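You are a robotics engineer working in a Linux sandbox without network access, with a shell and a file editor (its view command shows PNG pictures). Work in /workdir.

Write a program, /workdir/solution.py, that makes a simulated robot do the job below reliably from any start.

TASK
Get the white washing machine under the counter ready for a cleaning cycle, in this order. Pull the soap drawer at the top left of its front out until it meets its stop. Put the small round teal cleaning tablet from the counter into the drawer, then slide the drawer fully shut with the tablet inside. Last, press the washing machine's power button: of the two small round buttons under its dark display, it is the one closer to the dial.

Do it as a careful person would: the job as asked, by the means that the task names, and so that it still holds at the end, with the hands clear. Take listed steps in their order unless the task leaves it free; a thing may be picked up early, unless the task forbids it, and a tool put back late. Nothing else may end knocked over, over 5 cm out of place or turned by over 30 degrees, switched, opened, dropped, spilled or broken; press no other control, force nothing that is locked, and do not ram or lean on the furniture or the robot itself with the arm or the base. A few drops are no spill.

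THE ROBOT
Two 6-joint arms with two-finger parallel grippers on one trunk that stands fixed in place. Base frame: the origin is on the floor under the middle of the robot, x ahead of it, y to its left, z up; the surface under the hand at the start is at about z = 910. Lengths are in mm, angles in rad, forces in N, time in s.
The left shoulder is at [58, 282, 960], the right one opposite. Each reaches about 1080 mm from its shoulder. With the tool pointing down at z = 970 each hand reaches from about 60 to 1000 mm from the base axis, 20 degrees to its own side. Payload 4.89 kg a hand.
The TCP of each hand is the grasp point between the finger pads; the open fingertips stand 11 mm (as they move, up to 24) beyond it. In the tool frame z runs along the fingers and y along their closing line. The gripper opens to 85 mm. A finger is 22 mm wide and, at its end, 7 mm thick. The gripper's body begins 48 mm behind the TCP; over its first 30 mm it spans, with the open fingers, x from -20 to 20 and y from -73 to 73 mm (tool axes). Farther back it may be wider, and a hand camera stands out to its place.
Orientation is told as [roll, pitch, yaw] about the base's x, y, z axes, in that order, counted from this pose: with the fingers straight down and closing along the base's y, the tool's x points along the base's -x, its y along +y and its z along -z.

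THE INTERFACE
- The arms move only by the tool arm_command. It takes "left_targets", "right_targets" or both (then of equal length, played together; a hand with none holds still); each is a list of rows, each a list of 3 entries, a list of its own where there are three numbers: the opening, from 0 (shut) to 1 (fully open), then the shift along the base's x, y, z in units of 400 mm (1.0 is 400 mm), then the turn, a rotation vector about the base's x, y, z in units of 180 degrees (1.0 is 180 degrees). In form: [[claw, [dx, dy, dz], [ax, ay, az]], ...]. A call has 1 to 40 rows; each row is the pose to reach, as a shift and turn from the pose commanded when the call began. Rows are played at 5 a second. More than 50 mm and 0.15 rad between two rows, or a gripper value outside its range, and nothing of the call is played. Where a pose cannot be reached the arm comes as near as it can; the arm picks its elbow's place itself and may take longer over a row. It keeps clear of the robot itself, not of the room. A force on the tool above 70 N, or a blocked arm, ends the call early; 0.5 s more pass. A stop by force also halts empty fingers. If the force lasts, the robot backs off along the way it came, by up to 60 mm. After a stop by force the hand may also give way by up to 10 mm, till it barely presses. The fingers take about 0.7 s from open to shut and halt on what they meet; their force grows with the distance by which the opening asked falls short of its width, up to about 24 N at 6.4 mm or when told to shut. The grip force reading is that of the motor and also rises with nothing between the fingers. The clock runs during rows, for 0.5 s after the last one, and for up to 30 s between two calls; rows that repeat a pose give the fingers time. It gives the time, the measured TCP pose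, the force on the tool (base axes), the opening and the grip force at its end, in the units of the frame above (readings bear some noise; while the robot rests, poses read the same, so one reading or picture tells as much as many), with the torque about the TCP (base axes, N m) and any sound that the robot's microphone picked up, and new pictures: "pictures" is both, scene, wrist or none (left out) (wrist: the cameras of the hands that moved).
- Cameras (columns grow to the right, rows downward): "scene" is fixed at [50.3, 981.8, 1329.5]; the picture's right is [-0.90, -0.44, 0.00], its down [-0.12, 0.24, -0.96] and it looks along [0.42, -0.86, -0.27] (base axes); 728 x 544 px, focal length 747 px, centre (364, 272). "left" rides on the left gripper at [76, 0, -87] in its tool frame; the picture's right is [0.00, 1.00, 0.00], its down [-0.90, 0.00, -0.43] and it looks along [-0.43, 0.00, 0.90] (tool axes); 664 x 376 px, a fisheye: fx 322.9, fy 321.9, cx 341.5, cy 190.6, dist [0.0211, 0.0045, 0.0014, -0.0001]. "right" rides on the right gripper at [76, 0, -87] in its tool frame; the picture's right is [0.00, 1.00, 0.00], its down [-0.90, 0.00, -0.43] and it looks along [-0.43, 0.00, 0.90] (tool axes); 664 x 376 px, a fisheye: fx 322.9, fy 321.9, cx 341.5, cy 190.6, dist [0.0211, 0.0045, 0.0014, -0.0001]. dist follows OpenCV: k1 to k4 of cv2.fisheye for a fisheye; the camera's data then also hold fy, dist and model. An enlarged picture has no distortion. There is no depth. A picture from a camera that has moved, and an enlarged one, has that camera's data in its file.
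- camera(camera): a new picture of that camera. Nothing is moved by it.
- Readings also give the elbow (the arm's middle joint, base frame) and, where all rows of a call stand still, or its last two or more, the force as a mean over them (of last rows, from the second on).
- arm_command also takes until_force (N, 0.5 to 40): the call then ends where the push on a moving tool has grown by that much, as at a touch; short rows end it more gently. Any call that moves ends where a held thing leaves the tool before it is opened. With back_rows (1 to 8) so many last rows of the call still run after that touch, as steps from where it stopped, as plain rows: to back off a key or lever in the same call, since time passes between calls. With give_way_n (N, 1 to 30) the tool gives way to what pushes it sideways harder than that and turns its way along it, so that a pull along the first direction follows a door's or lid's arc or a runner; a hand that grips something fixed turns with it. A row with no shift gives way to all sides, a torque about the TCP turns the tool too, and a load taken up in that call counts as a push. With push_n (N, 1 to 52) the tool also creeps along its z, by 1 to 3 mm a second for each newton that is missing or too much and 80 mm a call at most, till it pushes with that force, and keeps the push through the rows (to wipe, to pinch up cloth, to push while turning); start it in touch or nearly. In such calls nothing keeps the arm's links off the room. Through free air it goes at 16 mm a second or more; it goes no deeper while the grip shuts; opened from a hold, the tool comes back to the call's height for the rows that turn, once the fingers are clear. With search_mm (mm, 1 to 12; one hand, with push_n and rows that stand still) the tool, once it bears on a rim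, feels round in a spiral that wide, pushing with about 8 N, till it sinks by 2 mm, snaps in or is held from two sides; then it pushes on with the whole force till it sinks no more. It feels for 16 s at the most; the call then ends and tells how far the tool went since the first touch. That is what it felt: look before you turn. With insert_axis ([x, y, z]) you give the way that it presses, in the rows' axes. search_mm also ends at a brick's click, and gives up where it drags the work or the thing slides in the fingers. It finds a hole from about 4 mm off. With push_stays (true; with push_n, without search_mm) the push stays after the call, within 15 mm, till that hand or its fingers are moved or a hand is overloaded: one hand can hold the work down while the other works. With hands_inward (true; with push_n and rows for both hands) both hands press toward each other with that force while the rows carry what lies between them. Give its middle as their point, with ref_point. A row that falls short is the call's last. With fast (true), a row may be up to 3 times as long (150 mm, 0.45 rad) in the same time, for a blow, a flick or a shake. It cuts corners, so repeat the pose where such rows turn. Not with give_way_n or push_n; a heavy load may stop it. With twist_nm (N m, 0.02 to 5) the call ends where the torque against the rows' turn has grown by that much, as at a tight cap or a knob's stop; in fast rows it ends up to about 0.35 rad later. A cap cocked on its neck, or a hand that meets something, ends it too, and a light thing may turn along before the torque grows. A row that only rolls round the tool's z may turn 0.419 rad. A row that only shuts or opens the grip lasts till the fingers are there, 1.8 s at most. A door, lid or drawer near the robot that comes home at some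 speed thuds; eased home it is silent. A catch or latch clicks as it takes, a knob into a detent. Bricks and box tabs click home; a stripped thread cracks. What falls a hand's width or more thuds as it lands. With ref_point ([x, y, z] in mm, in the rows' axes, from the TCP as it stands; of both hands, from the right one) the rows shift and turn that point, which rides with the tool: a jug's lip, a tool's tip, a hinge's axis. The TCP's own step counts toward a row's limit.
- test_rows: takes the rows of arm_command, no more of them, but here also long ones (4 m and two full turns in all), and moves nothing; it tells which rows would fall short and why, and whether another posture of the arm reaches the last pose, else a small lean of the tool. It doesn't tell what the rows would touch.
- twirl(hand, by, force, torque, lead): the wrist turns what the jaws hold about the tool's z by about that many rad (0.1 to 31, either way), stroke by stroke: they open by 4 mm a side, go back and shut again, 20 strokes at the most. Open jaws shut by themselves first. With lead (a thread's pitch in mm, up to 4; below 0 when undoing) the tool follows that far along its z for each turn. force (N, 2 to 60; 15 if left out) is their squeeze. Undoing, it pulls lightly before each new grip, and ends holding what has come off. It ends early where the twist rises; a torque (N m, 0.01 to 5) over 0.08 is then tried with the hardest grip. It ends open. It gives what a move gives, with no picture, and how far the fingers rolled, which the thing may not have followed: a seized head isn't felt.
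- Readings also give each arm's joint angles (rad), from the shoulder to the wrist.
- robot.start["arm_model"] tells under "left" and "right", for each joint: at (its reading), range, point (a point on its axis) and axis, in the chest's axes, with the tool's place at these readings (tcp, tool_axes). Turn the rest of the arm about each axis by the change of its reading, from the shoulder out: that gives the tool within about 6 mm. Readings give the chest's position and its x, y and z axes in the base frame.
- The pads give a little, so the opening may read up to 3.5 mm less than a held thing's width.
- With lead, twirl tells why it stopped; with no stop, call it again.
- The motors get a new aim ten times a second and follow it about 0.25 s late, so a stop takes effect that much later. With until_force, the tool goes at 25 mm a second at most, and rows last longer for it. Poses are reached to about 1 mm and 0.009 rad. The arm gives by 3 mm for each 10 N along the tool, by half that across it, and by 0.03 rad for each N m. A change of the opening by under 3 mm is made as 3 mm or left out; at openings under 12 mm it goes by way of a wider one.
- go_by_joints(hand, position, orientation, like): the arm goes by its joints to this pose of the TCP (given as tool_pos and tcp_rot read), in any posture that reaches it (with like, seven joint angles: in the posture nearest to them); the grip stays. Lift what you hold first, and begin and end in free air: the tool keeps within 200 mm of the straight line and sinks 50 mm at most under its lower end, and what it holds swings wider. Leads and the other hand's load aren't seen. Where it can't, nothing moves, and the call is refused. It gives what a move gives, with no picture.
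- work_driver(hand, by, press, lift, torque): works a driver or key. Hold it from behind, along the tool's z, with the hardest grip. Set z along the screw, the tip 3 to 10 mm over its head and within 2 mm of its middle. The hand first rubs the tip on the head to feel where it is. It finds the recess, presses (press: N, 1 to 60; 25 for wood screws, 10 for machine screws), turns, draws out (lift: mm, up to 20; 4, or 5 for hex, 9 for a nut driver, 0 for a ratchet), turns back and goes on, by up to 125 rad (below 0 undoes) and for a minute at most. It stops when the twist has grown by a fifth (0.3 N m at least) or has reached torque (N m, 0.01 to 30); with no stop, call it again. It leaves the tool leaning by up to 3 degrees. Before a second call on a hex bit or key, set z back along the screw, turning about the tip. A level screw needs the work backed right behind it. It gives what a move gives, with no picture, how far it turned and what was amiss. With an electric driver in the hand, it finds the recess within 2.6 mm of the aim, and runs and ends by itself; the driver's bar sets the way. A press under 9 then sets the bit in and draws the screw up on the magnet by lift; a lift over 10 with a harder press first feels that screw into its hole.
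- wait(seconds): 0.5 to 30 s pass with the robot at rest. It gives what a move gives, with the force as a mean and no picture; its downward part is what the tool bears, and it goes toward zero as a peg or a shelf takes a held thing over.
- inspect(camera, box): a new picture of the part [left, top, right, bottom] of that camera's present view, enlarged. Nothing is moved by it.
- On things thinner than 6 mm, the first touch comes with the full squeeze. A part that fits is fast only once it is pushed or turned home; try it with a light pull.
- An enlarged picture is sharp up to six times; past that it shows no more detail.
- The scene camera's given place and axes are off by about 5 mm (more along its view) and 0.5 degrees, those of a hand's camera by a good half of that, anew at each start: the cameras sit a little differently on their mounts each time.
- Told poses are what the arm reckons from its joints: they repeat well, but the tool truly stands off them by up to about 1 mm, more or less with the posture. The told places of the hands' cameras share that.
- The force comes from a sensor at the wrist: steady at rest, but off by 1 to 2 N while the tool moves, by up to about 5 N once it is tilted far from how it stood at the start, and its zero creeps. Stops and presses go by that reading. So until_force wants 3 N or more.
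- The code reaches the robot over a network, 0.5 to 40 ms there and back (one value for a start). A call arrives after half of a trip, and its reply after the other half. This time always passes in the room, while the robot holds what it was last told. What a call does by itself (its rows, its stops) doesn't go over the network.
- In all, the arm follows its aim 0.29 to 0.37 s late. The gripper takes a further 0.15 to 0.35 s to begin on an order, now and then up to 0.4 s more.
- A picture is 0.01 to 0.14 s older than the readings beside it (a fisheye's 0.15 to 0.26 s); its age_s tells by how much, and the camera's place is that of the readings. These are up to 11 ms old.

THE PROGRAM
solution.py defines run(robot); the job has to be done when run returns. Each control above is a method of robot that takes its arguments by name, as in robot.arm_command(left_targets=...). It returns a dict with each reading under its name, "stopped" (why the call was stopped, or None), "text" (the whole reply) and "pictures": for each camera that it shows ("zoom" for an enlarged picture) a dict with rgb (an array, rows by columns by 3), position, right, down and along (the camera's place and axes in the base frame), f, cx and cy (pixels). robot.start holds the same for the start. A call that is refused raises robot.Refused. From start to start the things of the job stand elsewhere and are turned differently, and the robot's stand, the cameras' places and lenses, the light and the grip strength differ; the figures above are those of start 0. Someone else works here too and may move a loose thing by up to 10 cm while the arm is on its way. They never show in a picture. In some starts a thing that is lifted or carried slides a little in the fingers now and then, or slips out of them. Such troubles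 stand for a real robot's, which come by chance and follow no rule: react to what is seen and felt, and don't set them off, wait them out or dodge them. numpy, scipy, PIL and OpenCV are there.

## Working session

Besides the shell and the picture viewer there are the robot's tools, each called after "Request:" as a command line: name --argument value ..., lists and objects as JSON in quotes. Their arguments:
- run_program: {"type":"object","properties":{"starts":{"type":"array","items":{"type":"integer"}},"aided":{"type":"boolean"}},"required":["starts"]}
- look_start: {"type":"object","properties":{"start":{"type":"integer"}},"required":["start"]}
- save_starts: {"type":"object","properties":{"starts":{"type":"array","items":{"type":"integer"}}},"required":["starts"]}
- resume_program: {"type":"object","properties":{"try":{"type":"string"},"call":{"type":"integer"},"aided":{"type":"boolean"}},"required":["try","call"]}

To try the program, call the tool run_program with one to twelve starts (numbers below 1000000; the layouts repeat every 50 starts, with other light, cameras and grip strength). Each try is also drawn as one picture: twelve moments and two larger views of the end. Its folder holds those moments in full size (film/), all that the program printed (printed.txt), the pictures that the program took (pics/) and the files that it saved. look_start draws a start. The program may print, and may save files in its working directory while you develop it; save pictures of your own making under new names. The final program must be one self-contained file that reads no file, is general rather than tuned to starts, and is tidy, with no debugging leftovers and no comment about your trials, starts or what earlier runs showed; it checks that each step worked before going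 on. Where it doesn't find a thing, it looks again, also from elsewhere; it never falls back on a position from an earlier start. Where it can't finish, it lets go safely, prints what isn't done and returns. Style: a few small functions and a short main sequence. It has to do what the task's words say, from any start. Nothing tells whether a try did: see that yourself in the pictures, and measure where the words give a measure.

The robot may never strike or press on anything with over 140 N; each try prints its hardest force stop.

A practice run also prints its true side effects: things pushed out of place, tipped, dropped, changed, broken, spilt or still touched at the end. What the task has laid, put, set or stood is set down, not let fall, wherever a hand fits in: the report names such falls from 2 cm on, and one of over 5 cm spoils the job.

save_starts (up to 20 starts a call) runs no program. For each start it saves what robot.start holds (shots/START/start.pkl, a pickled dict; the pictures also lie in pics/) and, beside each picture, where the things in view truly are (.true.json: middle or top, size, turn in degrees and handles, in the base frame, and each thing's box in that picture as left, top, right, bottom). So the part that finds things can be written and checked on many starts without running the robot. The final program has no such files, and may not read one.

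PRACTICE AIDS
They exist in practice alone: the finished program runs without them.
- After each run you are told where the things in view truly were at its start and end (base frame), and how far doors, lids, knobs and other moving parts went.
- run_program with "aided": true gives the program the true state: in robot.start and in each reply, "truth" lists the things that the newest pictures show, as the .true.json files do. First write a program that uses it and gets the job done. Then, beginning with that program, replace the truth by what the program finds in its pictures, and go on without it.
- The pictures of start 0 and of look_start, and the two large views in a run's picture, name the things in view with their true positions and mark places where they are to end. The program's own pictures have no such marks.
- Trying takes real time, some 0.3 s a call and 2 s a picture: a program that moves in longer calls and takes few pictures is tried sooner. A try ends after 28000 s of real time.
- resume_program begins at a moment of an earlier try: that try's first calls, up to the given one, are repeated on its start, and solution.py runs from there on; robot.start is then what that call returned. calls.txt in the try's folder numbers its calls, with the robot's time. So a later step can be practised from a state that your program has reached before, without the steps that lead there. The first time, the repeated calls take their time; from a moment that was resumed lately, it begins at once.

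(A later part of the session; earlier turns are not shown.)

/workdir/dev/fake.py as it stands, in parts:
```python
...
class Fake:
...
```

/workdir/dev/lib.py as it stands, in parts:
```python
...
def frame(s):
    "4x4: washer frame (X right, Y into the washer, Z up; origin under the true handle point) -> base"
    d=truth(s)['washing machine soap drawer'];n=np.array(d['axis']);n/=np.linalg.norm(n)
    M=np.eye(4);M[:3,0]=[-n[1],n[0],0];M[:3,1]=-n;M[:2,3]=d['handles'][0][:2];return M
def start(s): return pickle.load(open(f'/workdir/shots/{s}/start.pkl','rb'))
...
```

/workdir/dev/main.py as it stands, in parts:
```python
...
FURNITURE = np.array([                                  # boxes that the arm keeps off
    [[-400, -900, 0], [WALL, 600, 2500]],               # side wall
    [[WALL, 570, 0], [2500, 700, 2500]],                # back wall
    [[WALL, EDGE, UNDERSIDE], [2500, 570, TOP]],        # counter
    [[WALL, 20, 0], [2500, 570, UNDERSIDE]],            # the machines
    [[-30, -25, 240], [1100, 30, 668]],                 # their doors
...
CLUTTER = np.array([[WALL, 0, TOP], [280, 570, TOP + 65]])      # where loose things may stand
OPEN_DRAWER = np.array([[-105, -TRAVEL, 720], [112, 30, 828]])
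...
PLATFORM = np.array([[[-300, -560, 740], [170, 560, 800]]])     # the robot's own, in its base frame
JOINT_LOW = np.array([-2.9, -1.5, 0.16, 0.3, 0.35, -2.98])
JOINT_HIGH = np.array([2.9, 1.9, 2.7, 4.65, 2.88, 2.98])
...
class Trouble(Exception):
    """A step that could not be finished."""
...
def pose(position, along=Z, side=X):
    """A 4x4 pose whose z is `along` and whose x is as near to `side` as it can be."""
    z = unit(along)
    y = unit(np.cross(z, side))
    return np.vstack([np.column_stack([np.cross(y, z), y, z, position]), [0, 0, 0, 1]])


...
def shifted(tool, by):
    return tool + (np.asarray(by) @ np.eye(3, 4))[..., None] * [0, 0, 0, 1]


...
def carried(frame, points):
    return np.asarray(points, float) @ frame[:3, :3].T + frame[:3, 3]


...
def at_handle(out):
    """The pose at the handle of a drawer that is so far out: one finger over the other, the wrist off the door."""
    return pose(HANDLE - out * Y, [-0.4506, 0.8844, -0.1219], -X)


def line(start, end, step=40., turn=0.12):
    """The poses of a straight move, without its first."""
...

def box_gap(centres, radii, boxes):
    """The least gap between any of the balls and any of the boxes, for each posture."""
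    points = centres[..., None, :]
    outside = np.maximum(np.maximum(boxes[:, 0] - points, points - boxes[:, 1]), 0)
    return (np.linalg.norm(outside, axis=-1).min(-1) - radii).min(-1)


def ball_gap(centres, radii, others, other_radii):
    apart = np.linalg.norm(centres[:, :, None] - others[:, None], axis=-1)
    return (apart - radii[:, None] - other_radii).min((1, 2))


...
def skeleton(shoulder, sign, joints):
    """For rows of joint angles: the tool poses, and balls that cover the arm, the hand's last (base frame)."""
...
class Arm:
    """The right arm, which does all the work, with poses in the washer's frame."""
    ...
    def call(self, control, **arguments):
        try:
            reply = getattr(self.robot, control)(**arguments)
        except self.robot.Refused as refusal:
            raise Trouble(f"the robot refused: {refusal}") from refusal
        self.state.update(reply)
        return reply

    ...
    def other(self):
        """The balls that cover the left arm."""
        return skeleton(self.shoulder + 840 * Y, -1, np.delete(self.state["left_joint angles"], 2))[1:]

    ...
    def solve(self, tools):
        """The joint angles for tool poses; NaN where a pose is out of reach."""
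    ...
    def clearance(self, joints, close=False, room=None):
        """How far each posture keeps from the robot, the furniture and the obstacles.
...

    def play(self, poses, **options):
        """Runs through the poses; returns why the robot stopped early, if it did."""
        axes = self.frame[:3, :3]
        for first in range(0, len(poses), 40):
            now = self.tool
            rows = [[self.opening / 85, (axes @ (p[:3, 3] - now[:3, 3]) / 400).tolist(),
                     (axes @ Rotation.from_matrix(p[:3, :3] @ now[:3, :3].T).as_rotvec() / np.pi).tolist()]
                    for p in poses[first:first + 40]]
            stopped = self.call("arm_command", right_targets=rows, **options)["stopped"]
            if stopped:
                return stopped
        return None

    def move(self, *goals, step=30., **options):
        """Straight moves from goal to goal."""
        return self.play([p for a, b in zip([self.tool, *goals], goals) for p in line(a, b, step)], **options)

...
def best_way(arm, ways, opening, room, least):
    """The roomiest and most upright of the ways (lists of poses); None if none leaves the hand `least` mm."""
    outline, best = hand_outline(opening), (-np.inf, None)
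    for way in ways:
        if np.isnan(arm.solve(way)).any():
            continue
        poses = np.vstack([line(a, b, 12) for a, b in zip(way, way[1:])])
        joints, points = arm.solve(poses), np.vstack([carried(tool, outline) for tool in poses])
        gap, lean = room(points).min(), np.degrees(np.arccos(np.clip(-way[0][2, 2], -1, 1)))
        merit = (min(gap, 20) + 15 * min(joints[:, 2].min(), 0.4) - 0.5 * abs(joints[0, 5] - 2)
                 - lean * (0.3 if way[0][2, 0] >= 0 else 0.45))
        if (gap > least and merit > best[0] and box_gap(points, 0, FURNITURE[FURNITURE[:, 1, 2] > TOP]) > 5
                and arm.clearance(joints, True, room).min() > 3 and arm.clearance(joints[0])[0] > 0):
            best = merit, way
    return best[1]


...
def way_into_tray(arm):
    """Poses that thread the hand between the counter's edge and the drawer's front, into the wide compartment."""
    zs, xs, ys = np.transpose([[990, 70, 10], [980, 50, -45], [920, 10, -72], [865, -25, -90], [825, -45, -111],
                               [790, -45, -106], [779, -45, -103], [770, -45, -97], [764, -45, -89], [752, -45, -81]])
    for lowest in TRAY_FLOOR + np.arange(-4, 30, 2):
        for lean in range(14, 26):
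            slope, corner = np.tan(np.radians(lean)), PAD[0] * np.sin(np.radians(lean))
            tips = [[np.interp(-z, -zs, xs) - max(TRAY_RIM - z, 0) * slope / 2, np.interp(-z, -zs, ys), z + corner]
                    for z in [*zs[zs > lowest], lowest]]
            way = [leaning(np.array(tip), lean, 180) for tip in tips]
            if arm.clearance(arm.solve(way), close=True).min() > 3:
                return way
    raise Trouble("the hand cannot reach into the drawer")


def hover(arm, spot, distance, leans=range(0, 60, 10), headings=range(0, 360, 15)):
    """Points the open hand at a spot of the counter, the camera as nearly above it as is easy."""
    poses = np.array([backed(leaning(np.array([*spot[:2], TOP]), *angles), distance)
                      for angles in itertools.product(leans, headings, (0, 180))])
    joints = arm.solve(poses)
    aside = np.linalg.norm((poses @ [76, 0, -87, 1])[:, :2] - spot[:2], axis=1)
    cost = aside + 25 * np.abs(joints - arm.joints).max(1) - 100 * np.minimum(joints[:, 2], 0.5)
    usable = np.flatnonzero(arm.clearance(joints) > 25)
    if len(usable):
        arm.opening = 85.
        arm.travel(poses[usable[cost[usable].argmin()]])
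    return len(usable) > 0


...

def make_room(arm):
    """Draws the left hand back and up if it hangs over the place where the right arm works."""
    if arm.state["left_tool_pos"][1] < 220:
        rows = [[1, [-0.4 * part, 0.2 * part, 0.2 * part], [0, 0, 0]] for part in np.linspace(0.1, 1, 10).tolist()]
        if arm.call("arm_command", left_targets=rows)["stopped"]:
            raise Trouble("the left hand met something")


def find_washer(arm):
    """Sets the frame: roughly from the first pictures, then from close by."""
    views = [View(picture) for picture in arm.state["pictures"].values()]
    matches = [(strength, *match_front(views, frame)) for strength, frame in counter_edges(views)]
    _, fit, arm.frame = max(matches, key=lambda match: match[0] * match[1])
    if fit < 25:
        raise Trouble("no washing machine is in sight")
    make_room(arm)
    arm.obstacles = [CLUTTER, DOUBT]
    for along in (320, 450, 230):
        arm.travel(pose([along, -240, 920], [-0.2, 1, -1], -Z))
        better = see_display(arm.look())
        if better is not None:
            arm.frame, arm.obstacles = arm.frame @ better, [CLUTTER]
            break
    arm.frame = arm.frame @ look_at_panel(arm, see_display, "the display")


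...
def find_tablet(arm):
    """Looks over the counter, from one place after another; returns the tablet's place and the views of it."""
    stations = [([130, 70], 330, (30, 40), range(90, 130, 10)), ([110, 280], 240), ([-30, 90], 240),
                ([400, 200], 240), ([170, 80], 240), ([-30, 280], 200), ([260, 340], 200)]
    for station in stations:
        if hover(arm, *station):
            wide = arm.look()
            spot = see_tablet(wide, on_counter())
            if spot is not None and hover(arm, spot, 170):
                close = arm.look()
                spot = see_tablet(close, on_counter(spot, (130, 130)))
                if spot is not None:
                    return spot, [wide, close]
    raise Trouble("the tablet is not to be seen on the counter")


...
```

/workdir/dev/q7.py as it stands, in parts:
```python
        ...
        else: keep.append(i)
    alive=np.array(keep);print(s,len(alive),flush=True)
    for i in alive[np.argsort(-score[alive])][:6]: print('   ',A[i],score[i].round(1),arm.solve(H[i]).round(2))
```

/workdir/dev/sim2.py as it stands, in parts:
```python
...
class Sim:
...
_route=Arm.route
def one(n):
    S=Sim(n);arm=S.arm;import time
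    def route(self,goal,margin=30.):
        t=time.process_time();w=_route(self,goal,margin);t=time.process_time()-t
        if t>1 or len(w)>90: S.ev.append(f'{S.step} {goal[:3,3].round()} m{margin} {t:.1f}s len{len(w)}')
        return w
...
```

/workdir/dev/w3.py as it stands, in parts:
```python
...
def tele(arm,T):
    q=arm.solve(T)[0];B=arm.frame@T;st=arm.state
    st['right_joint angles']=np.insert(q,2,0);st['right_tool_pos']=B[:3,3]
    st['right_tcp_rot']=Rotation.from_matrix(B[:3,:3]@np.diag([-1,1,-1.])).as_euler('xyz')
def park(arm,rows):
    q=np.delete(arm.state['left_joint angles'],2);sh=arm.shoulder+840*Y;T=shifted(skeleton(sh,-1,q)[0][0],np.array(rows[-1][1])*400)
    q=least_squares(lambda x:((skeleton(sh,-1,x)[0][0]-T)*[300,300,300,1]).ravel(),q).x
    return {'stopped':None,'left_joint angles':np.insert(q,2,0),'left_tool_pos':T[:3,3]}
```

```bash
cd /workdir/dev && export OMP_NUM_THREADS=1 OPENBLAS_NUM_THREADS=1; cat > q8.py <<'E'
from sim2 import *
np.set_printoptions(suppress=True,linewidth=200)
S=Sim(0);arm=S.arm;arm.frame=S.F;make_room(arm);arm.obstacles=[CLUTTER,OPEN_DRAWER];way=way_into_tray(arm)
def show(J):
    T,c,r=skeleton(arm.shoulder,1,J);W=np.linalg.inv(S.F);b=carried(W,c)
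    G=np.array([box_gap(b,r,FURNITURE),box_gap(b,r,np.array(arm.obstacles)),box_gap(c[:,3:],r[3:],PLATFORM),ball_gap(c,r,*arm.other),ball_gap(c[:,-7:],r[-7:],c[:,:18],r[:18])]).T
    for t,g,j in zip(W@T,G,J): print('  ',t[:3,3].round(),g.round(),j.round(2))
    print()
print('left',carried(np.linalg.inv(S.F),arm.other[0][0])[[0,5,9,16,19,22,26,31]].round())
e=arm.solve(shifted(at_handle(251),20*X))[0]
show(np.linspace(e,arm.solve(pose([300,-215,900],[-0.2,1,-1],-Z))[0],10))
show(arm.solve([shifted(at_handle(251),[20+k*a,0,k]) for a in (0,.5) for k in range(0,250,40)]))
show(arm.solve([way[2],shifted(way[2],110*X)]))
E
python3 q8.py
```

```text
left [[ 320. -780.  960.]
 [ 413. -876. 1363.]
 [ 314. -973. 1363.]
 [  64. -716. 1206.]
 [ 159. -622. 1206.]
 [  90. -551. 1206.]
 [  90. -550. 1074.]
 [  90. -550.  964.]]
   [  62. -255.  758.] [166.  35. 144. 147.  19.] [0.87 1.42 1.17 3.85 2.73 1.92]
   [  55. -248.  791.] [162.  28. 152. 110.  21.] [0.85 1.3  1.28 3.73 2.69 1.84]
   [  57. -240.  820.] [168.  20. 150.  87.  23.] [0.83 1.18 1.39 3.61 2.64 1.76]
   [  67. -233.  845.] [182.  17. 147.  71.  25.] [0.82 1.06 1.5  3.49 2.6  1.68]
   [  87. -226.  865.] [174.  25. 150.  59.  28.] [0.8  0.94 1.61 3.37 2.55 1.6 ]
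   [ 114. -220.  881.] [168.  37. 159.  64.  31.] [0.78 0.82 1.72 3.25 2.51 1.52]
   [ 150. -216.  893.] [164.  57. 170.  85.  34.] [0.77 0.7  1.83 3.13 2.47 1.44]
   [ 193. -213.  899.] [156.  89. 184. 114.  37.] [0.75 0.58 1.94 3.01 2.42 1.36]
   [ 244. -213.  902.] [158. 131. 197. 148.  40.] [0.73 0.47 2.05 2.89 2.38 1.28]
   [ 300. -215.  900.] [163. 178. 195. 184.  44.] [0.72 0.35 2.16 2.77 2.33 1.2 ]

   [  62. -255.  758.] [166.  35. 144. 147.  19.] [0.87 1.42 1.17 3.85 2.73 1.92]
   [  62. -255.  798.] [166.  35. 150. 115.  19.] [0.87 1.33 1.24 3.83 2.73 1.92]
   [  62. -255.  838.] [166.  36. 148.  86.  19.] [0.87 1.25 1.29 3.8  2.73 1.92]
   [  62. -255.  878.] [166.  54. 148.  64.  19.] [0.87 1.17 1.33 3.76 2.73 1.92]
   [  62. -255.  918.] [166.  85. 152.  37.  19.] [0.87 1.09 1.36 3.71 2.73 1.92]
   [  62. -255.  958.] [166. 108. 164.  10.  19.] [0.87 1.02 1.38 3.66 2.73 1.92]
   [  62. -255.  998.] [142. 127. 182.  -1.  19.] [0.87 0.95 1.4  3.61 2.73 1.92]
   [  62. -255.  758.] [166.  35. 144. 147.  19.] [0.87 1.42 1.17 3.85 2.73 1.92]
   [  82. -255.  798.] [186.  35. 136. 126.  19.] [0.87 1.3  1.31 3.88 2.74 1.92]
   [ 102. -255.  838.] [205.  36. 120. 113.  19.] [0.87 1.2  1.44 3.89 2.74 1.92]
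   [ 122. -255.  878.] [202.  55. 106. 102.  18.] [0.87 1.09 1.55 3.89 2.74 1.93]
   [ 142. -255.  918.] [202.  90.  97.  92.  18.] [0.88 0.99 1.64 3.88 2.74 1.93]
   [ 162. -255.  958.] [180. 130. 101.  92.  18.] [0.88 0.88 1.73 3.86 2.75 1.93]
   [ 182. -255.  998.] [143. 172. 116.  85.  18.] [0.88 0.77 1.8  3.82 2.75 1.93]

   [ 16. -72. 946.] [ 31.  17. 293. 351. 158.] [0.33 0.74 1.13 2.09 1.46 2.7 ]
   [126. -72. 946.] [ 34.  17. 328. 347. 162.] [0.26 0.49 1.54 2.24 1.45 2.63]
```

```bash
cd /workdir/dev && export OMP_NUM_THREADS=1 OPENBLAS_NUM_THREADS=1; python3 - <<'E'
s=open('main.py').read()
a=s.index('def make_room');b=s.index('def find_washer')
s=s[:a]+'''def make_room(arm):
    """Draws the left hand back toward its shoulder, out of the right arm's way."""
    heading = arm.state["left_joint angles"][0]
    shifts = np.linspace(0, 150 / 400, 9)[1:, None] * [-np.cos(heading), np.sin(heading), 0]
    if arm.call("arm_command", left_targets=[[1, shift, [0, 0, 0]] for shift in shifts.tolist()])["stopped"]:
        raise Trouble("the left hand met something")


'''+s[b:]
s=s.replace('''    stations = [([130, 70], 330, (30, 40), range(90, 130, 10)), ([110, 280], 240), ([-30, 90], 240),
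                ([400, 200], 240), ([170, 80], 240), ([-30, 280], 200), ([260, 340], 200)]
''','''    stations = [([110, 280], 240), ([-30, 90], 240), ([400, 200], 240), ([170, 80], 240), ([-30, 280], 200),
                ([260, 340], 200)]
''')
s=s.replace("def hover(arm, spot, distance, leans=range(0, 60, 10), headings=range(0, 360, 15)):","def hover(arm, spot, distance):")
s=s.replace("itertools.product(leans, headings, (0, 180))","itertools.product(range(0, 60, 10), range(0, 360, 15), (0, 180))")
open('main.py','w').write(s)
E
cat > q3.py <<'E'
from main import *;import main,lib,fake,w3
for s in range(50):
    st=lib.start(s);arm=Arm(fake.Fake(s));arm.frame=F=lib.frame(s);h=st['left_joint angles'][0];out=[];oth=[]
    looks=arm.solve([pose(x,[-0.2,1,-1],-Z) for x in ([320,-240,920],[450,-240,920],[300,-215,900],[380,-200,915])]+[at_handle(260),at_handle(60)])
    _,c,r=skeleton(arm.shoulder,1,looks)
    for k in range(7):
        if k: arm.state.update(w3.park(arm,[[1,np.array([-np.cos(h),np.sin(h),0])*25/400]]))
        cl,rl=arm.other;out.append(int(box_gap(carried(np.linalg.inv(F),cl),rl,FURNITURE)[0]));oth.append(int(np.nanmin(ball_gap(c,r,cl,rl))))
    if s in(0,1,4,8,11,17,20,21,22,24,30,34,39,40,42,48): print(s,out,oth[0],oth[-1],np.round(arm.state['left_joint angles'],2),int(ball_gap(cl[:,-7:],rl[-7:],cl[:,:9],rl[:9])[0]))
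E
python3 q3.py; sed -i 's/alive=np.array(keep)/alive=np.array(keep,int)/' q7.py; time python3 q7.py
```

```text
0 [43, 43, 43, 43, 43, 43, 48] 136 146 [ 0.01 -0.83  0.    2.51  1.67  1.57  0.01] 57
1 [43, 43, 43, 43, 43, 43, 48] 136 146 [ 0.01 -0.83  0.    2.51  1.67  1.57  0.01] 57
4 [6, 10, 14, 18, 22, 26, 31] 133 190 [ 0.56 -0.34  0.    1.48  1.14  1.57  0.56] 291
8 [-37, -32, -29, -25, -21, -13, -11] 163 189 [ 0.5  -0.4   0.    1.51  1.11  1.57  0.5 ] 281
11 [-9, -5, -1, 3, 7, 12, 16] 98 164 [ 0.56 -0.37  0.    1.6   1.23  1.57  0.56] 288
17 [-17, -13, -7, -2, 3, 8, 14] 146 240 [ 0.47 -0.47  0.    1.65  1.18  1.57  0.47] 268
20 [11, 18, 26, 34, 42, 51, 59] 128 224 [ 0.39 -0.56  0.    1.69  1.13  1.57  0.39] 252
21 [0, 8, 16, 25, 34, 43, 51] 83 166 [ 0.41 -0.57  0.    1.75  1.18  1.57  0.41] 250
22 [-20, -15, -9, -3, 1, 7, 14] 136 215 [ 0.43 -0.52  0.    1.67  1.15  1.57  0.43] 259
24 [-8, -4, 0, 3, 8, 12, 16] 98 123 [ 0.57 -0.35  0.    1.59  1.24  1.57  0.57] 291
30 [0, 8, 15, 23, 30, 37, 45] 89 210 [ 0.48 -0.5   0.    1.8   1.3   1.57  0.48] 258
34 [-20, -15, -9, -3, 2, 8, 15] 122 180 [ 0.41 -0.54  0.    1.68  1.14  1.57  0.41] 256
39 [-3, 3, 10, 18, 30, 38, 46] 32 120 [ 0.47 -0.52  0.    1.84  1.32  1.57  0.47] 249
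40 [169, 188, 207, 227, 247, 268, 290] 206 252 [ 0.72 -0.21  0.    1.6   1.4   1.57  0.72] 319
42 [-37, -31, -28, -25, -21, -17, -10] 158 179 [ 0.53 -0.37  0.    1.49  1.12  1.57  0.53] 286
48 [17, 23, 29, 36, 42, 49, 55] 88 150 [ 0.49 -0.46  0.    1.65  1.19  1.57  0.49] 271
0 0
40 0
21 0
30 0
24 0
17 0
39 0
8 0
real	0m9.998s
user	0m9.620s
sys	0m0.360s
```

```bash
cd /workdir/dev && export OMP_NUM_THREADS=1 OPENBLAS_NUM_THREADS=1; cat > q9.py <<'E'
exec(open('q8.py').read().split("print('left'")[0])
e=arm.solve(shifted(at_handle(251),20*X))[0];look=arm.solve(pose([300,-215,900],[-0.2,1,-1],-Z))[0]
show(np.linspace(e,look,8))
w3.tele(arm,pose([300,-215,900],[-0.2,1,-1],-Z));g=[]
arm.travel=lambda goal:g.append(goal)
hover(arm,[110,280],240);h=arm.solve(g[0])[0]
show(np.linspace(look,h,8));show(np.linspace(arm.solve(way[2])[0],look,8));show(np.linspace(arm.solve(shifted(way[2],110*X))[0],look,8))
E
python3 q9.py
```

```text
   [  62. -255.  758.] [166.  35. 144. 148.  19.] [0.87 1.42 1.17 3.85 2.73 1.92]
   [  55. -245.  800.] [163.  25. 151. 162.  21.] [0.84 1.26 1.31 3.69 2.68 1.82]
   [  62. -236.  835.] [176.  16. 148. 150.  24.] [0.82 1.11 1.46 3.54 2.62 1.71]
   [  83. -227.  863.] [175.  24. 149. 136.  28.] [0.8  0.96 1.6  3.39 2.56 1.61]
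   [ 119. -219.  883.] [167.  39. 160. 135.  31.] [0.78 0.8  1.74 3.23 2.5  1.51]
   [ 168. -215.  896.] [162.  69. 176. 146.  35.] [0.76 0.65 1.88 3.08 2.45 1.41]
   [ 229. -213.  901.] [156. 118. 193. 166.  39.] [0.74 0.5  2.02 2.92 2.39 1.3 ]
   [ 300. -215.  900.] [163. 178. 195. 193.  44.] [0.72 0.35 2.16 2.77 2.33 1.2 ]

   [ 300. -215.  900.] [163. 178. 195. 193.  44.] [0.72 0.35 2.16 2.77 2.33 1.2 ]
   [ 241. -164.  913.] [ 98. 134. 278. 252.  66.] [0.59 0.39 1.97 2.62 2.19 1.38]
   [ 195. -101.  935.] [ 34.  81. 336. 317.  88.] [0.47 0.43 1.77 2.47 2.05 1.57]
   [163. -31. 966.] [ -9.  11. 332. 400. 111.] [0.34 0.47 1.58 2.31 1.91 1.75]
   [ 147.   44. 1005.] [ 67.  10. 327. 415. 133.] [0.21 0.51 1.38 2.16 1.77 1.94]
   [ 148.  119. 1051.] [121.  56. 322. 436. 153.] [0.09 0.55 1.19 2.01 1.63 2.12]
   [ 165.  191. 1103.] [141. 108. 318. 450. 166.] [-0.04  0.59  1.    1.86  1.49  2.3 ]
   [ 197.  257. 1158.] [ 73. 163. 315. 454. 175.] [-0.16  0.63  0.8   1.7   1.35  2.49]

   [ 16. -72. 946.] [ 31.  17. 293. 364. 158.] [0.33 0.74 1.13 2.09 1.46 2.7 ]
   [  43. -100.  928.] [ 18.  40. 302. 360. 153.] [0.39 0.68 1.28 2.19 1.59 2.49]
   [  76. -125.  913.] [ 17.  65. 311. 353. 144.] [0.44 0.63 1.43 2.28 1.71 2.27]
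   [ 113. -149.  902.] [ 35.  54. 319. 308. 131.] [0.5  0.57 1.57 2.38 1.84 2.06]
   [ 154. -170.  895.] [ 53.  59. 326. 271. 109.] [0.55 0.51 1.72 2.48 1.96 1.84]
   [ 199. -188.  893.] [ 82.  89. 287. 243.  87.] [0.61 0.46 1.87 2.58 2.08 1.63]
   [ 248. -203.  894.] [123. 131. 244. 211.  64.] [0.66 0.4  2.01 2.67 2.21 1.42]
   [ 300. -215.  900.] [163. 178. 195. 193.  44.] [0.72 0.35 2.16 2.77 2.33 1.2 ]

   [126. -72. 946.] [ 34.  17. 328. 410. 162.] [0.26 0.49 1.54 2.24 1.45 2.63]
   [144. -99. 926.] [ 17.  38. 331. 401. 156.] [0.33 0.47 1.63 2.32 1.58 2.42]
   [ 165. -123.  911.] [ 26.  71. 333. 358. 146.] [0.39 0.45 1.71 2.39 1.7  2.22]
   [ 188. -145.  900.] [ 49.  84. 336. 319. 130.] [0.46 0.43 1.8  2.47 1.83 2.02]
   [ 213. -165.  893.] [ 75. 100. 311. 286. 109.] [0.52 0.41 1.89 2.54 1.95 1.81]
   [ 240. -184.  891.] [104. 123. 273. 254.  86.] [0.59 0.39 1.98 2.62 2.08 1.61]
   [ 269. -200.  893.] [137. 150. 238. 218.  64.] [0.65 0.37 2.07 2.69 2.21 1.4 ]
   [ 300. -215.  900.] [163. 178. 195. 193.  44.] [0.72 0.35 2.16 2.77 2.33 1.2 ]
```

```bash
cd /workdir/dev && export OMP_NUM_THREADS=1 OPENBLAS_NUM_THREADS=1; python3 - <<'E'
s=open('main.py').read()
a=s.index('    def route(self');b=s.index('    def play(self')
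s=s[:a]+'''    def route(self, goal):
        """Joint angles along a way to `goal`: the straight one, bent by and by until it keeps clear of everything."""
        ends = np.array([self.joints, self.solve(goal)[0]])
        spare = self.clearance(ends) - 3
        if spare[1] < -3:
            raise Trouble("the arm has no room to get there")

        def rated(vias):
            corners = [ends[0], *vias.clip(JOINT_LOW, JOINT_HIGH), ends[1]]
            way = np.vstack([np.linspace(a, b, int(np.abs(b - a) @ [16, 16, 12, 8, 8, 6]) + 2)[1:]
                             for a, b in zip(corners, corners[1:])])
            wanted = (spare + 60 * np.linalg.norm(way[:, None] - ends, axis=-1)).min(1).clip(None, 30)
            lack = np.maximum(wanted - self.clearance(way), 0)
            return lack.sum() + 2 * len(way), lack.max(), vias, way

        random = np.random.default_rng(0)
        for spread in (0.12, 0.25, 0.5):
            cost, lack, vias, way = rated(np.linspace(*ends, 4)[1:3])
            for count in range(600):
                if lack <= count / 40:
                    return way
                trial = rated(vias + random.normal(0, spread, vias.shape) * (random.random(vias.shape) < 0.4))
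                if trial[0] < cost:
                    cost, lack, vias, way = trial
        raise Trouble("the arm finds no clear way")

'''+s[b:]
open('main.py','w').write(s)
s=open('sim2.py').read()
s=s.replace("def route(self,goal,margin=30.):","def route(self,goal,margin=0):").replace("_route(self,goal,margin)","_route(self,goal)").replace("if t>1 or len(w)>90: S.ev.append(f'{S.step} {goal[:3,3].round()} m{margin} {t:.1f}s len{len(w)}')","if t>1 or len(w)>75: S.ev.append(f'{S.step} {goal[:3,3].round()} {t:.1f}s len{len(w)} c{self.clearance(w).min():.0f}')")
open('sim2.py','w').write(s)
E
time timeout 500 python3 sim2.py 0 100
```

```text
8 ok ['tray [ 188.  235. 1158.] 1.0s len68 c22']
11 ok ['tray [ 188.  235. 1158.] 1.1s len65 c28']
30 ok ['tray [ 224.  214. 1139.] 1.3s len70 c25']
38 ok ['tray [ 224.  214. 1139.] 1.5s len67 c26']
51 ok ['shut [  42. -249.  758.] 1.1s len56 c17']
52 ok ['tray [ 188.  235. 1158.] 1.2s len67 c23']
53 ok ['shut [  42. -249.  758.] 1.1s len56 c17']
56 ok ['shut [  42. -249.  758.] 1.3s len56 c18']
57 ok ['shut [  42. -249.  758.] 1.3s len56 c17']
58 ok ['tray [ 188.  235. 1158.] 1.0s len68 c22']
62 ok ['shut [  42. -249.  758.] 1.1s len56 c17']
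63 ok ['tray [ 188.  235. 1158.] 1.3s len68 c22']
78 ok ['tray [ 188.  235. 1158.] 1.4s len68 c22']
80 ok ['tray [ 224.  214. 1139.] 2.5s len65 c27']
81 ok ['tray [ 188.  235. 1158.] 1.1s len68 c22', 'shut [  42. -249.  758.] 1.0s len55 c17']
85 ok ['tray [ 188.  235. 1158.] 1.1s len68 c21', 'shut [  42. -249.  758.] 1.5s len56 c16']
90 looks the arm has no room to get there []
find [ 25. 156. 104.  44.] [25, 32, 39, 4]
open [ 10.  70. 111.  17.] [34, 39, 24, 9]
tray [ -1.  96. 116.  23.] [40, 48, 37, 47]
shut [ 10.  57. 111.  19.] [34, 39, 11, 9]
press [ 30.  28. 111.  22.] [16, 40, 24, 39]
looks [149. 164. 151.  44.] [42, 9, 24, 33]
real	1m18.411s
user	2m33.290s
sys	0m0.822s
```

```bash
cd /workdir/dev && export OMP_NUM_THREADS=1 OPENBLAS_NUM_THREADS=1; python3 - <<'E'
s=open('main.py').read()
def rep(a,b):
    global s
    assert s.count(a)==1,(a,s.count(a));s=s.replace(a,b)
rep("return lack.sum() + 2 * len(way), lack.max(), vias, way","return lack.sum() + 2 * len(way), (lack / wanted.clip(5)).max(), vias, way")
rep("if lack <= count / 40:","if lack <= count / 1000:")
open('main.py','w').write(s)
E
cat > q10.py <<'E'
exec(open('q8.py').read().split("print('left'")[0].replace('Sim(0)','Sim(40)'))
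show(arm.solve(way));show(arm.solve([shifted(way[2],a*X) for a in (0,30,60,90,110)]))
show(arm.solve([pose(p,[-0.2,1,-1],-Z) for p in ([300, -215, 900], [380, -200, 915], [250, -230, 885],[320,-240,920],[450,-240,920],[230,-240,920],[400,-240,920])]))
T,c,r=skeleton(arm.shoulder,1,arm.solve(shifted(way[2],110*X)));b=carried(np.linalg.inv(S.F),c)[0]
g=np.array([[box_gap(x[None,None],np.array([rr]),f[None])[0] for f in FURNITURE] for x,rr in zip(b,r)]);i=np.unravel_index(g[:-7].argmin(),g[:-7].shape);print(i,b[i[0]])
E
python3 q10.py
```

```text
   [  76.   10. 1016.] [ 54.  21. 334. 349. 177.] [-0.83  0.5   1.32  2.01  1.38  2.33]
   [  56.  -45. 1006.] [  5.  35. 337. 336. 174.] [-0.75  0.48  1.39  2.07  1.39  2.41]
   [ 16. -72. 946.] [ 22.  17. 327. 337. 171.] [-0.68  0.58  1.4   2.18  1.41  2.48]
   [-19. -90. 891.] [ 20.  17. 315. 341. 168.] [-0.63  0.69  1.37  2.27  1.42  2.53]
   [ -39. -111.  851.] [  6.   3. 307. 342. 166.] [-0.59  0.76  1.36  2.34  1.43  2.57]
   [ -42. -106.  816.] [  1. -20. 300. 349. 166.] [-0.59  0.81  1.36  2.4   1.43  2.56]
   [ -44. -103.  805.] [ -2. -20. 298. 351. 166.] [-0.59  0.83  1.36  2.41  1.43  2.56]
   [-45. -97. 796.] [ -5. -20. 295. 354. 167.] [-0.6   0.85  1.35  2.42  1.42  2.56]
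   [-46. -89. 790.] [ -6. -20. 293. 357. 167.] [-0.61  0.87  1.33  2.42  1.42  2.55]
   [-47. -81. 778.] [  4. -28. 289. 361. 167.] [-0.62  0.9   1.31  2.43  1.42  2.54]
   [-49. -81. 762.] [  5. -32. 286. 364. 167.] [-0.61  0.92  1.31  2.45  1.42  2.54]

   [ 16. -72. 946.] [ 22.  17. 327. 337. 171.] [-0.68  0.58  1.4   2.18  1.41  2.48]
   [ 46. -72. 946.] [ 21.  17. 333. 335. 172.] [-0.71  0.52  1.49  2.22  1.4   2.45]
   [ 76. -72. 946.] [ 28.  17. 338. 332. 173.] [-0.74  0.46  1.58  2.24  1.4   2.42]
   [106. -72. 946.] [ 34.  17. 342. 329. 175.] [-0.77  0.41  1.66  2.26  1.39  2.39]
   [126. -72. 946.] [ 34.  17. 345. 327. 176.] [-0.8   0.37  1.72  2.27  1.38  2.36]

   [ 300. -215.  900.] [163. 178. 191. 259.  56.] [-0.42  0.22  2.49  3.25  2.19  0.78]
   [ 380. -200.  915.] [148. 204. 168. 261.  68.] [-0.6   0.04  2.69  3.36  2.09  0.6 ]
   [ 250. -230.  885.] [154. 132. 214. 253.  51.] [-0.33  0.33  2.37  3.17  2.23  0.87]
   [ 320. -240.  920.] [183. 211. 203. 253.  53.] [-0.38  0.09  2.54  3.14  2.21  0.83]
   [nan nan nan] [nan nan nan nan nan] [nan nan nan nan nan nan]
   [ 230. -240.  920.] [119. 135. 258. 246.  49.] [-0.29  0.25  2.3   3.    2.25  0.92]
   [nan nan nan] [nan nan nan nan nan] [nan nan nan nan nan nan]

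(np.int64(21), np.int64(11)) [ 228.53647457 -112.35831059 1169.66585087]
```

```bash
cd /workdir/dev && export OMP_NUM_THREADS=1 OPENBLAS_NUM_THREADS=1; sed -i 's/\[380, -200, 915\]/[360, -200, 915]/; s/for along in (320, 450, 230)/for along in (320, 240, 360)/' main.py sim2.py; time timeout 570 python3 sim.py 0 80
```

```text
11 the fingers have no room at the tablet 0 [-40.0, 315.0] [-40.0, 315.0] [10.0, 228.0] [150.0, 274.0] {'slide': 1} 56.6 80 10
13 ok 40 [178.0, -11.0] [-55.0, -81.0] [42.0, 128.0] [182.0, 228.0] {'moved': 1, 'hit[ 46. -52. 991.]': 1} 39.1 250 9
15 ok 40 [159.0, 39.0] [-55.0, -81.0] [-14.0, 128.0] [126.0, 228.0] {'moved': 1, 'hit[ 46. -52. 991.]': 1} 22.5 242 9
18 ok 40 [346.0, 187.0] [-55.0, -81.0] [-21.0, 128.0] [119.0, 228.0] {'moved': 1, 'hit[ 46. -52. 991.]': 1} 45.2 253 8
20 ok 40 [82.0, 13.0] [-55.0, -81.0] [10.0, 228.0] [150.0, 159.0] {'hit[ 46. -52. 991.]': 1} 69.0 193 5
29 ok 40 [-49.0, -5.0] [-55.0, -81.0] [10.0, 228.0] [150.0, 255.0] {'moved': 1, 'hit[ 46. -52. 991.]': 1} 52.8 248 8
45 ok 40 [130.0, 262.0] [-55.0, -81.0] [10.0, 228.0] [150.0, 313.0] {'slide': 1, 'hit[ 46. -52. 991.]': 1} 6.7 350 8
62 ok 11 [216.0, 314.0] [-55.0, -81.0] [39.0, 128.0] [179.0, 228.0] {'moved': 1, 'slide': 2} -9.4 484 22
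63 the arm has no room to get there 11 [84.0, 336.0] [84.0, 336.0] [-31.0, 128.0] [109.0, 228.0] {} 28.9 46 2
80 ok 78 slid 7 cpu 6.6 22
real	4m33.565s
user	8m39.164s
sys	0m11.631s
```

```bash
cd /workdir/dev && export OMP_NUM_THREADS=1 OPENBLAS_NUM_THREADS=1; python3 - <<'E'
s=open('main.py').read()
def rep(a,b):
    global s
    assert s.count(a)==1,(a,s.count(a));s=s.replace(a,b)
rep('''def box_gap(centres''','''def lines(corners, step):
    """The poses of straight moves from corner to corner, without the first."""
    return np.vstack([line(a, b, step) for a, b in zip(corners, corners[1:])])


def box_gap(centres''')
rep("self.play([p for a, b in zip([self.tool, *goals], goals) for p in line(a, b, step)], **options)","self.play(lines([self.tool, *goals], step), **options)")
rep("poses = np.vstack([line(a, b, 12) for a, b in zip(way, way[1:])])","poses = np.array([way[0], *lines(way, 12)])")
rep("if arm.clearance(arm.solve(way), close=True).min() > 3:","if arm.clearance(arm.solve(lines(way, 12)), close=True).min() > 3:")
open('main.py','w').write(s)
E
python3 - <<'E'
from sim2 import *
import time
for s in (0,4,17,38,21,24,30,40,39):
    S=Sim(s);arm=S.arm;arm.frame=S.F;make_room(arm);t=time.time();w=way_into_tray(arm);print(s,w[-1][:3,3].round(),np.degrees(np.arccos(-w[0][2,2])).round(),round(time.time()-t,1),arm.solve(w[-1]).round(2))
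E
python3 sim.py l 13 62 63; cat main.py dbg.py > ../solution.py
```

```text
0 [-49. -81. 762.] 14.0 0.0 [[0.38 1.08 0.98 2.28 1.47 2.74]]
4 [-49. -81. 762.] 14.0 0.0 [[0.35 1.28 0.57 2.07 1.47 2.72]]
17 [-49. -81. 762.] 14.0 0.0 [[0.3  1.35 0.42 1.99 1.46 2.67]]
38 [-48. -81. 779.] 19.0 0.5 [[0.36 1.47 0.17 1.94 1.44 2.74]]
21 [-49. -81. 766.] 16.0 0.1 [[0.42 1.46 0.19 1.91 1.47 2.79]]
24 [-49. -81. 762.] 14.0 0.0 [[0.4  1.23 0.68 2.13 1.48 2.77]]
30 [-47. -86. 787.] 23.0 0.7 [[0.31 1.45 0.21 2.02 1.39 2.7 ]]
40 [-49. -81. 766.] 17.0 0.1 [[-0.62  0.91  1.34  2.49  1.4   2.54]]
39 [-49. -81. 766.] 16.0 0.1 [[0.42 1.46 0.19 1.91 1.47 2.79]]
13 ok 40 [178.0, -11.0] [-56.0, -81.0] [42.0, 128.0] [182.0, 228.0] {'moved': 1} 39.0 250 9
62 ok 11 [216.0, 314.0] [-55.0, -81.0] [39.0, 128.0] [179.0, 228.0] {'moved': 1, 'slide': 2} -9.4 488 22
63 ok 11 [84.0, 336.0] [-55.0, -81.0] [-31.0, 128.0] [109.0, 228.0] {} 9.3 282 4
3 ok 3 slid 1 cpu 11.666666666666666 22
```

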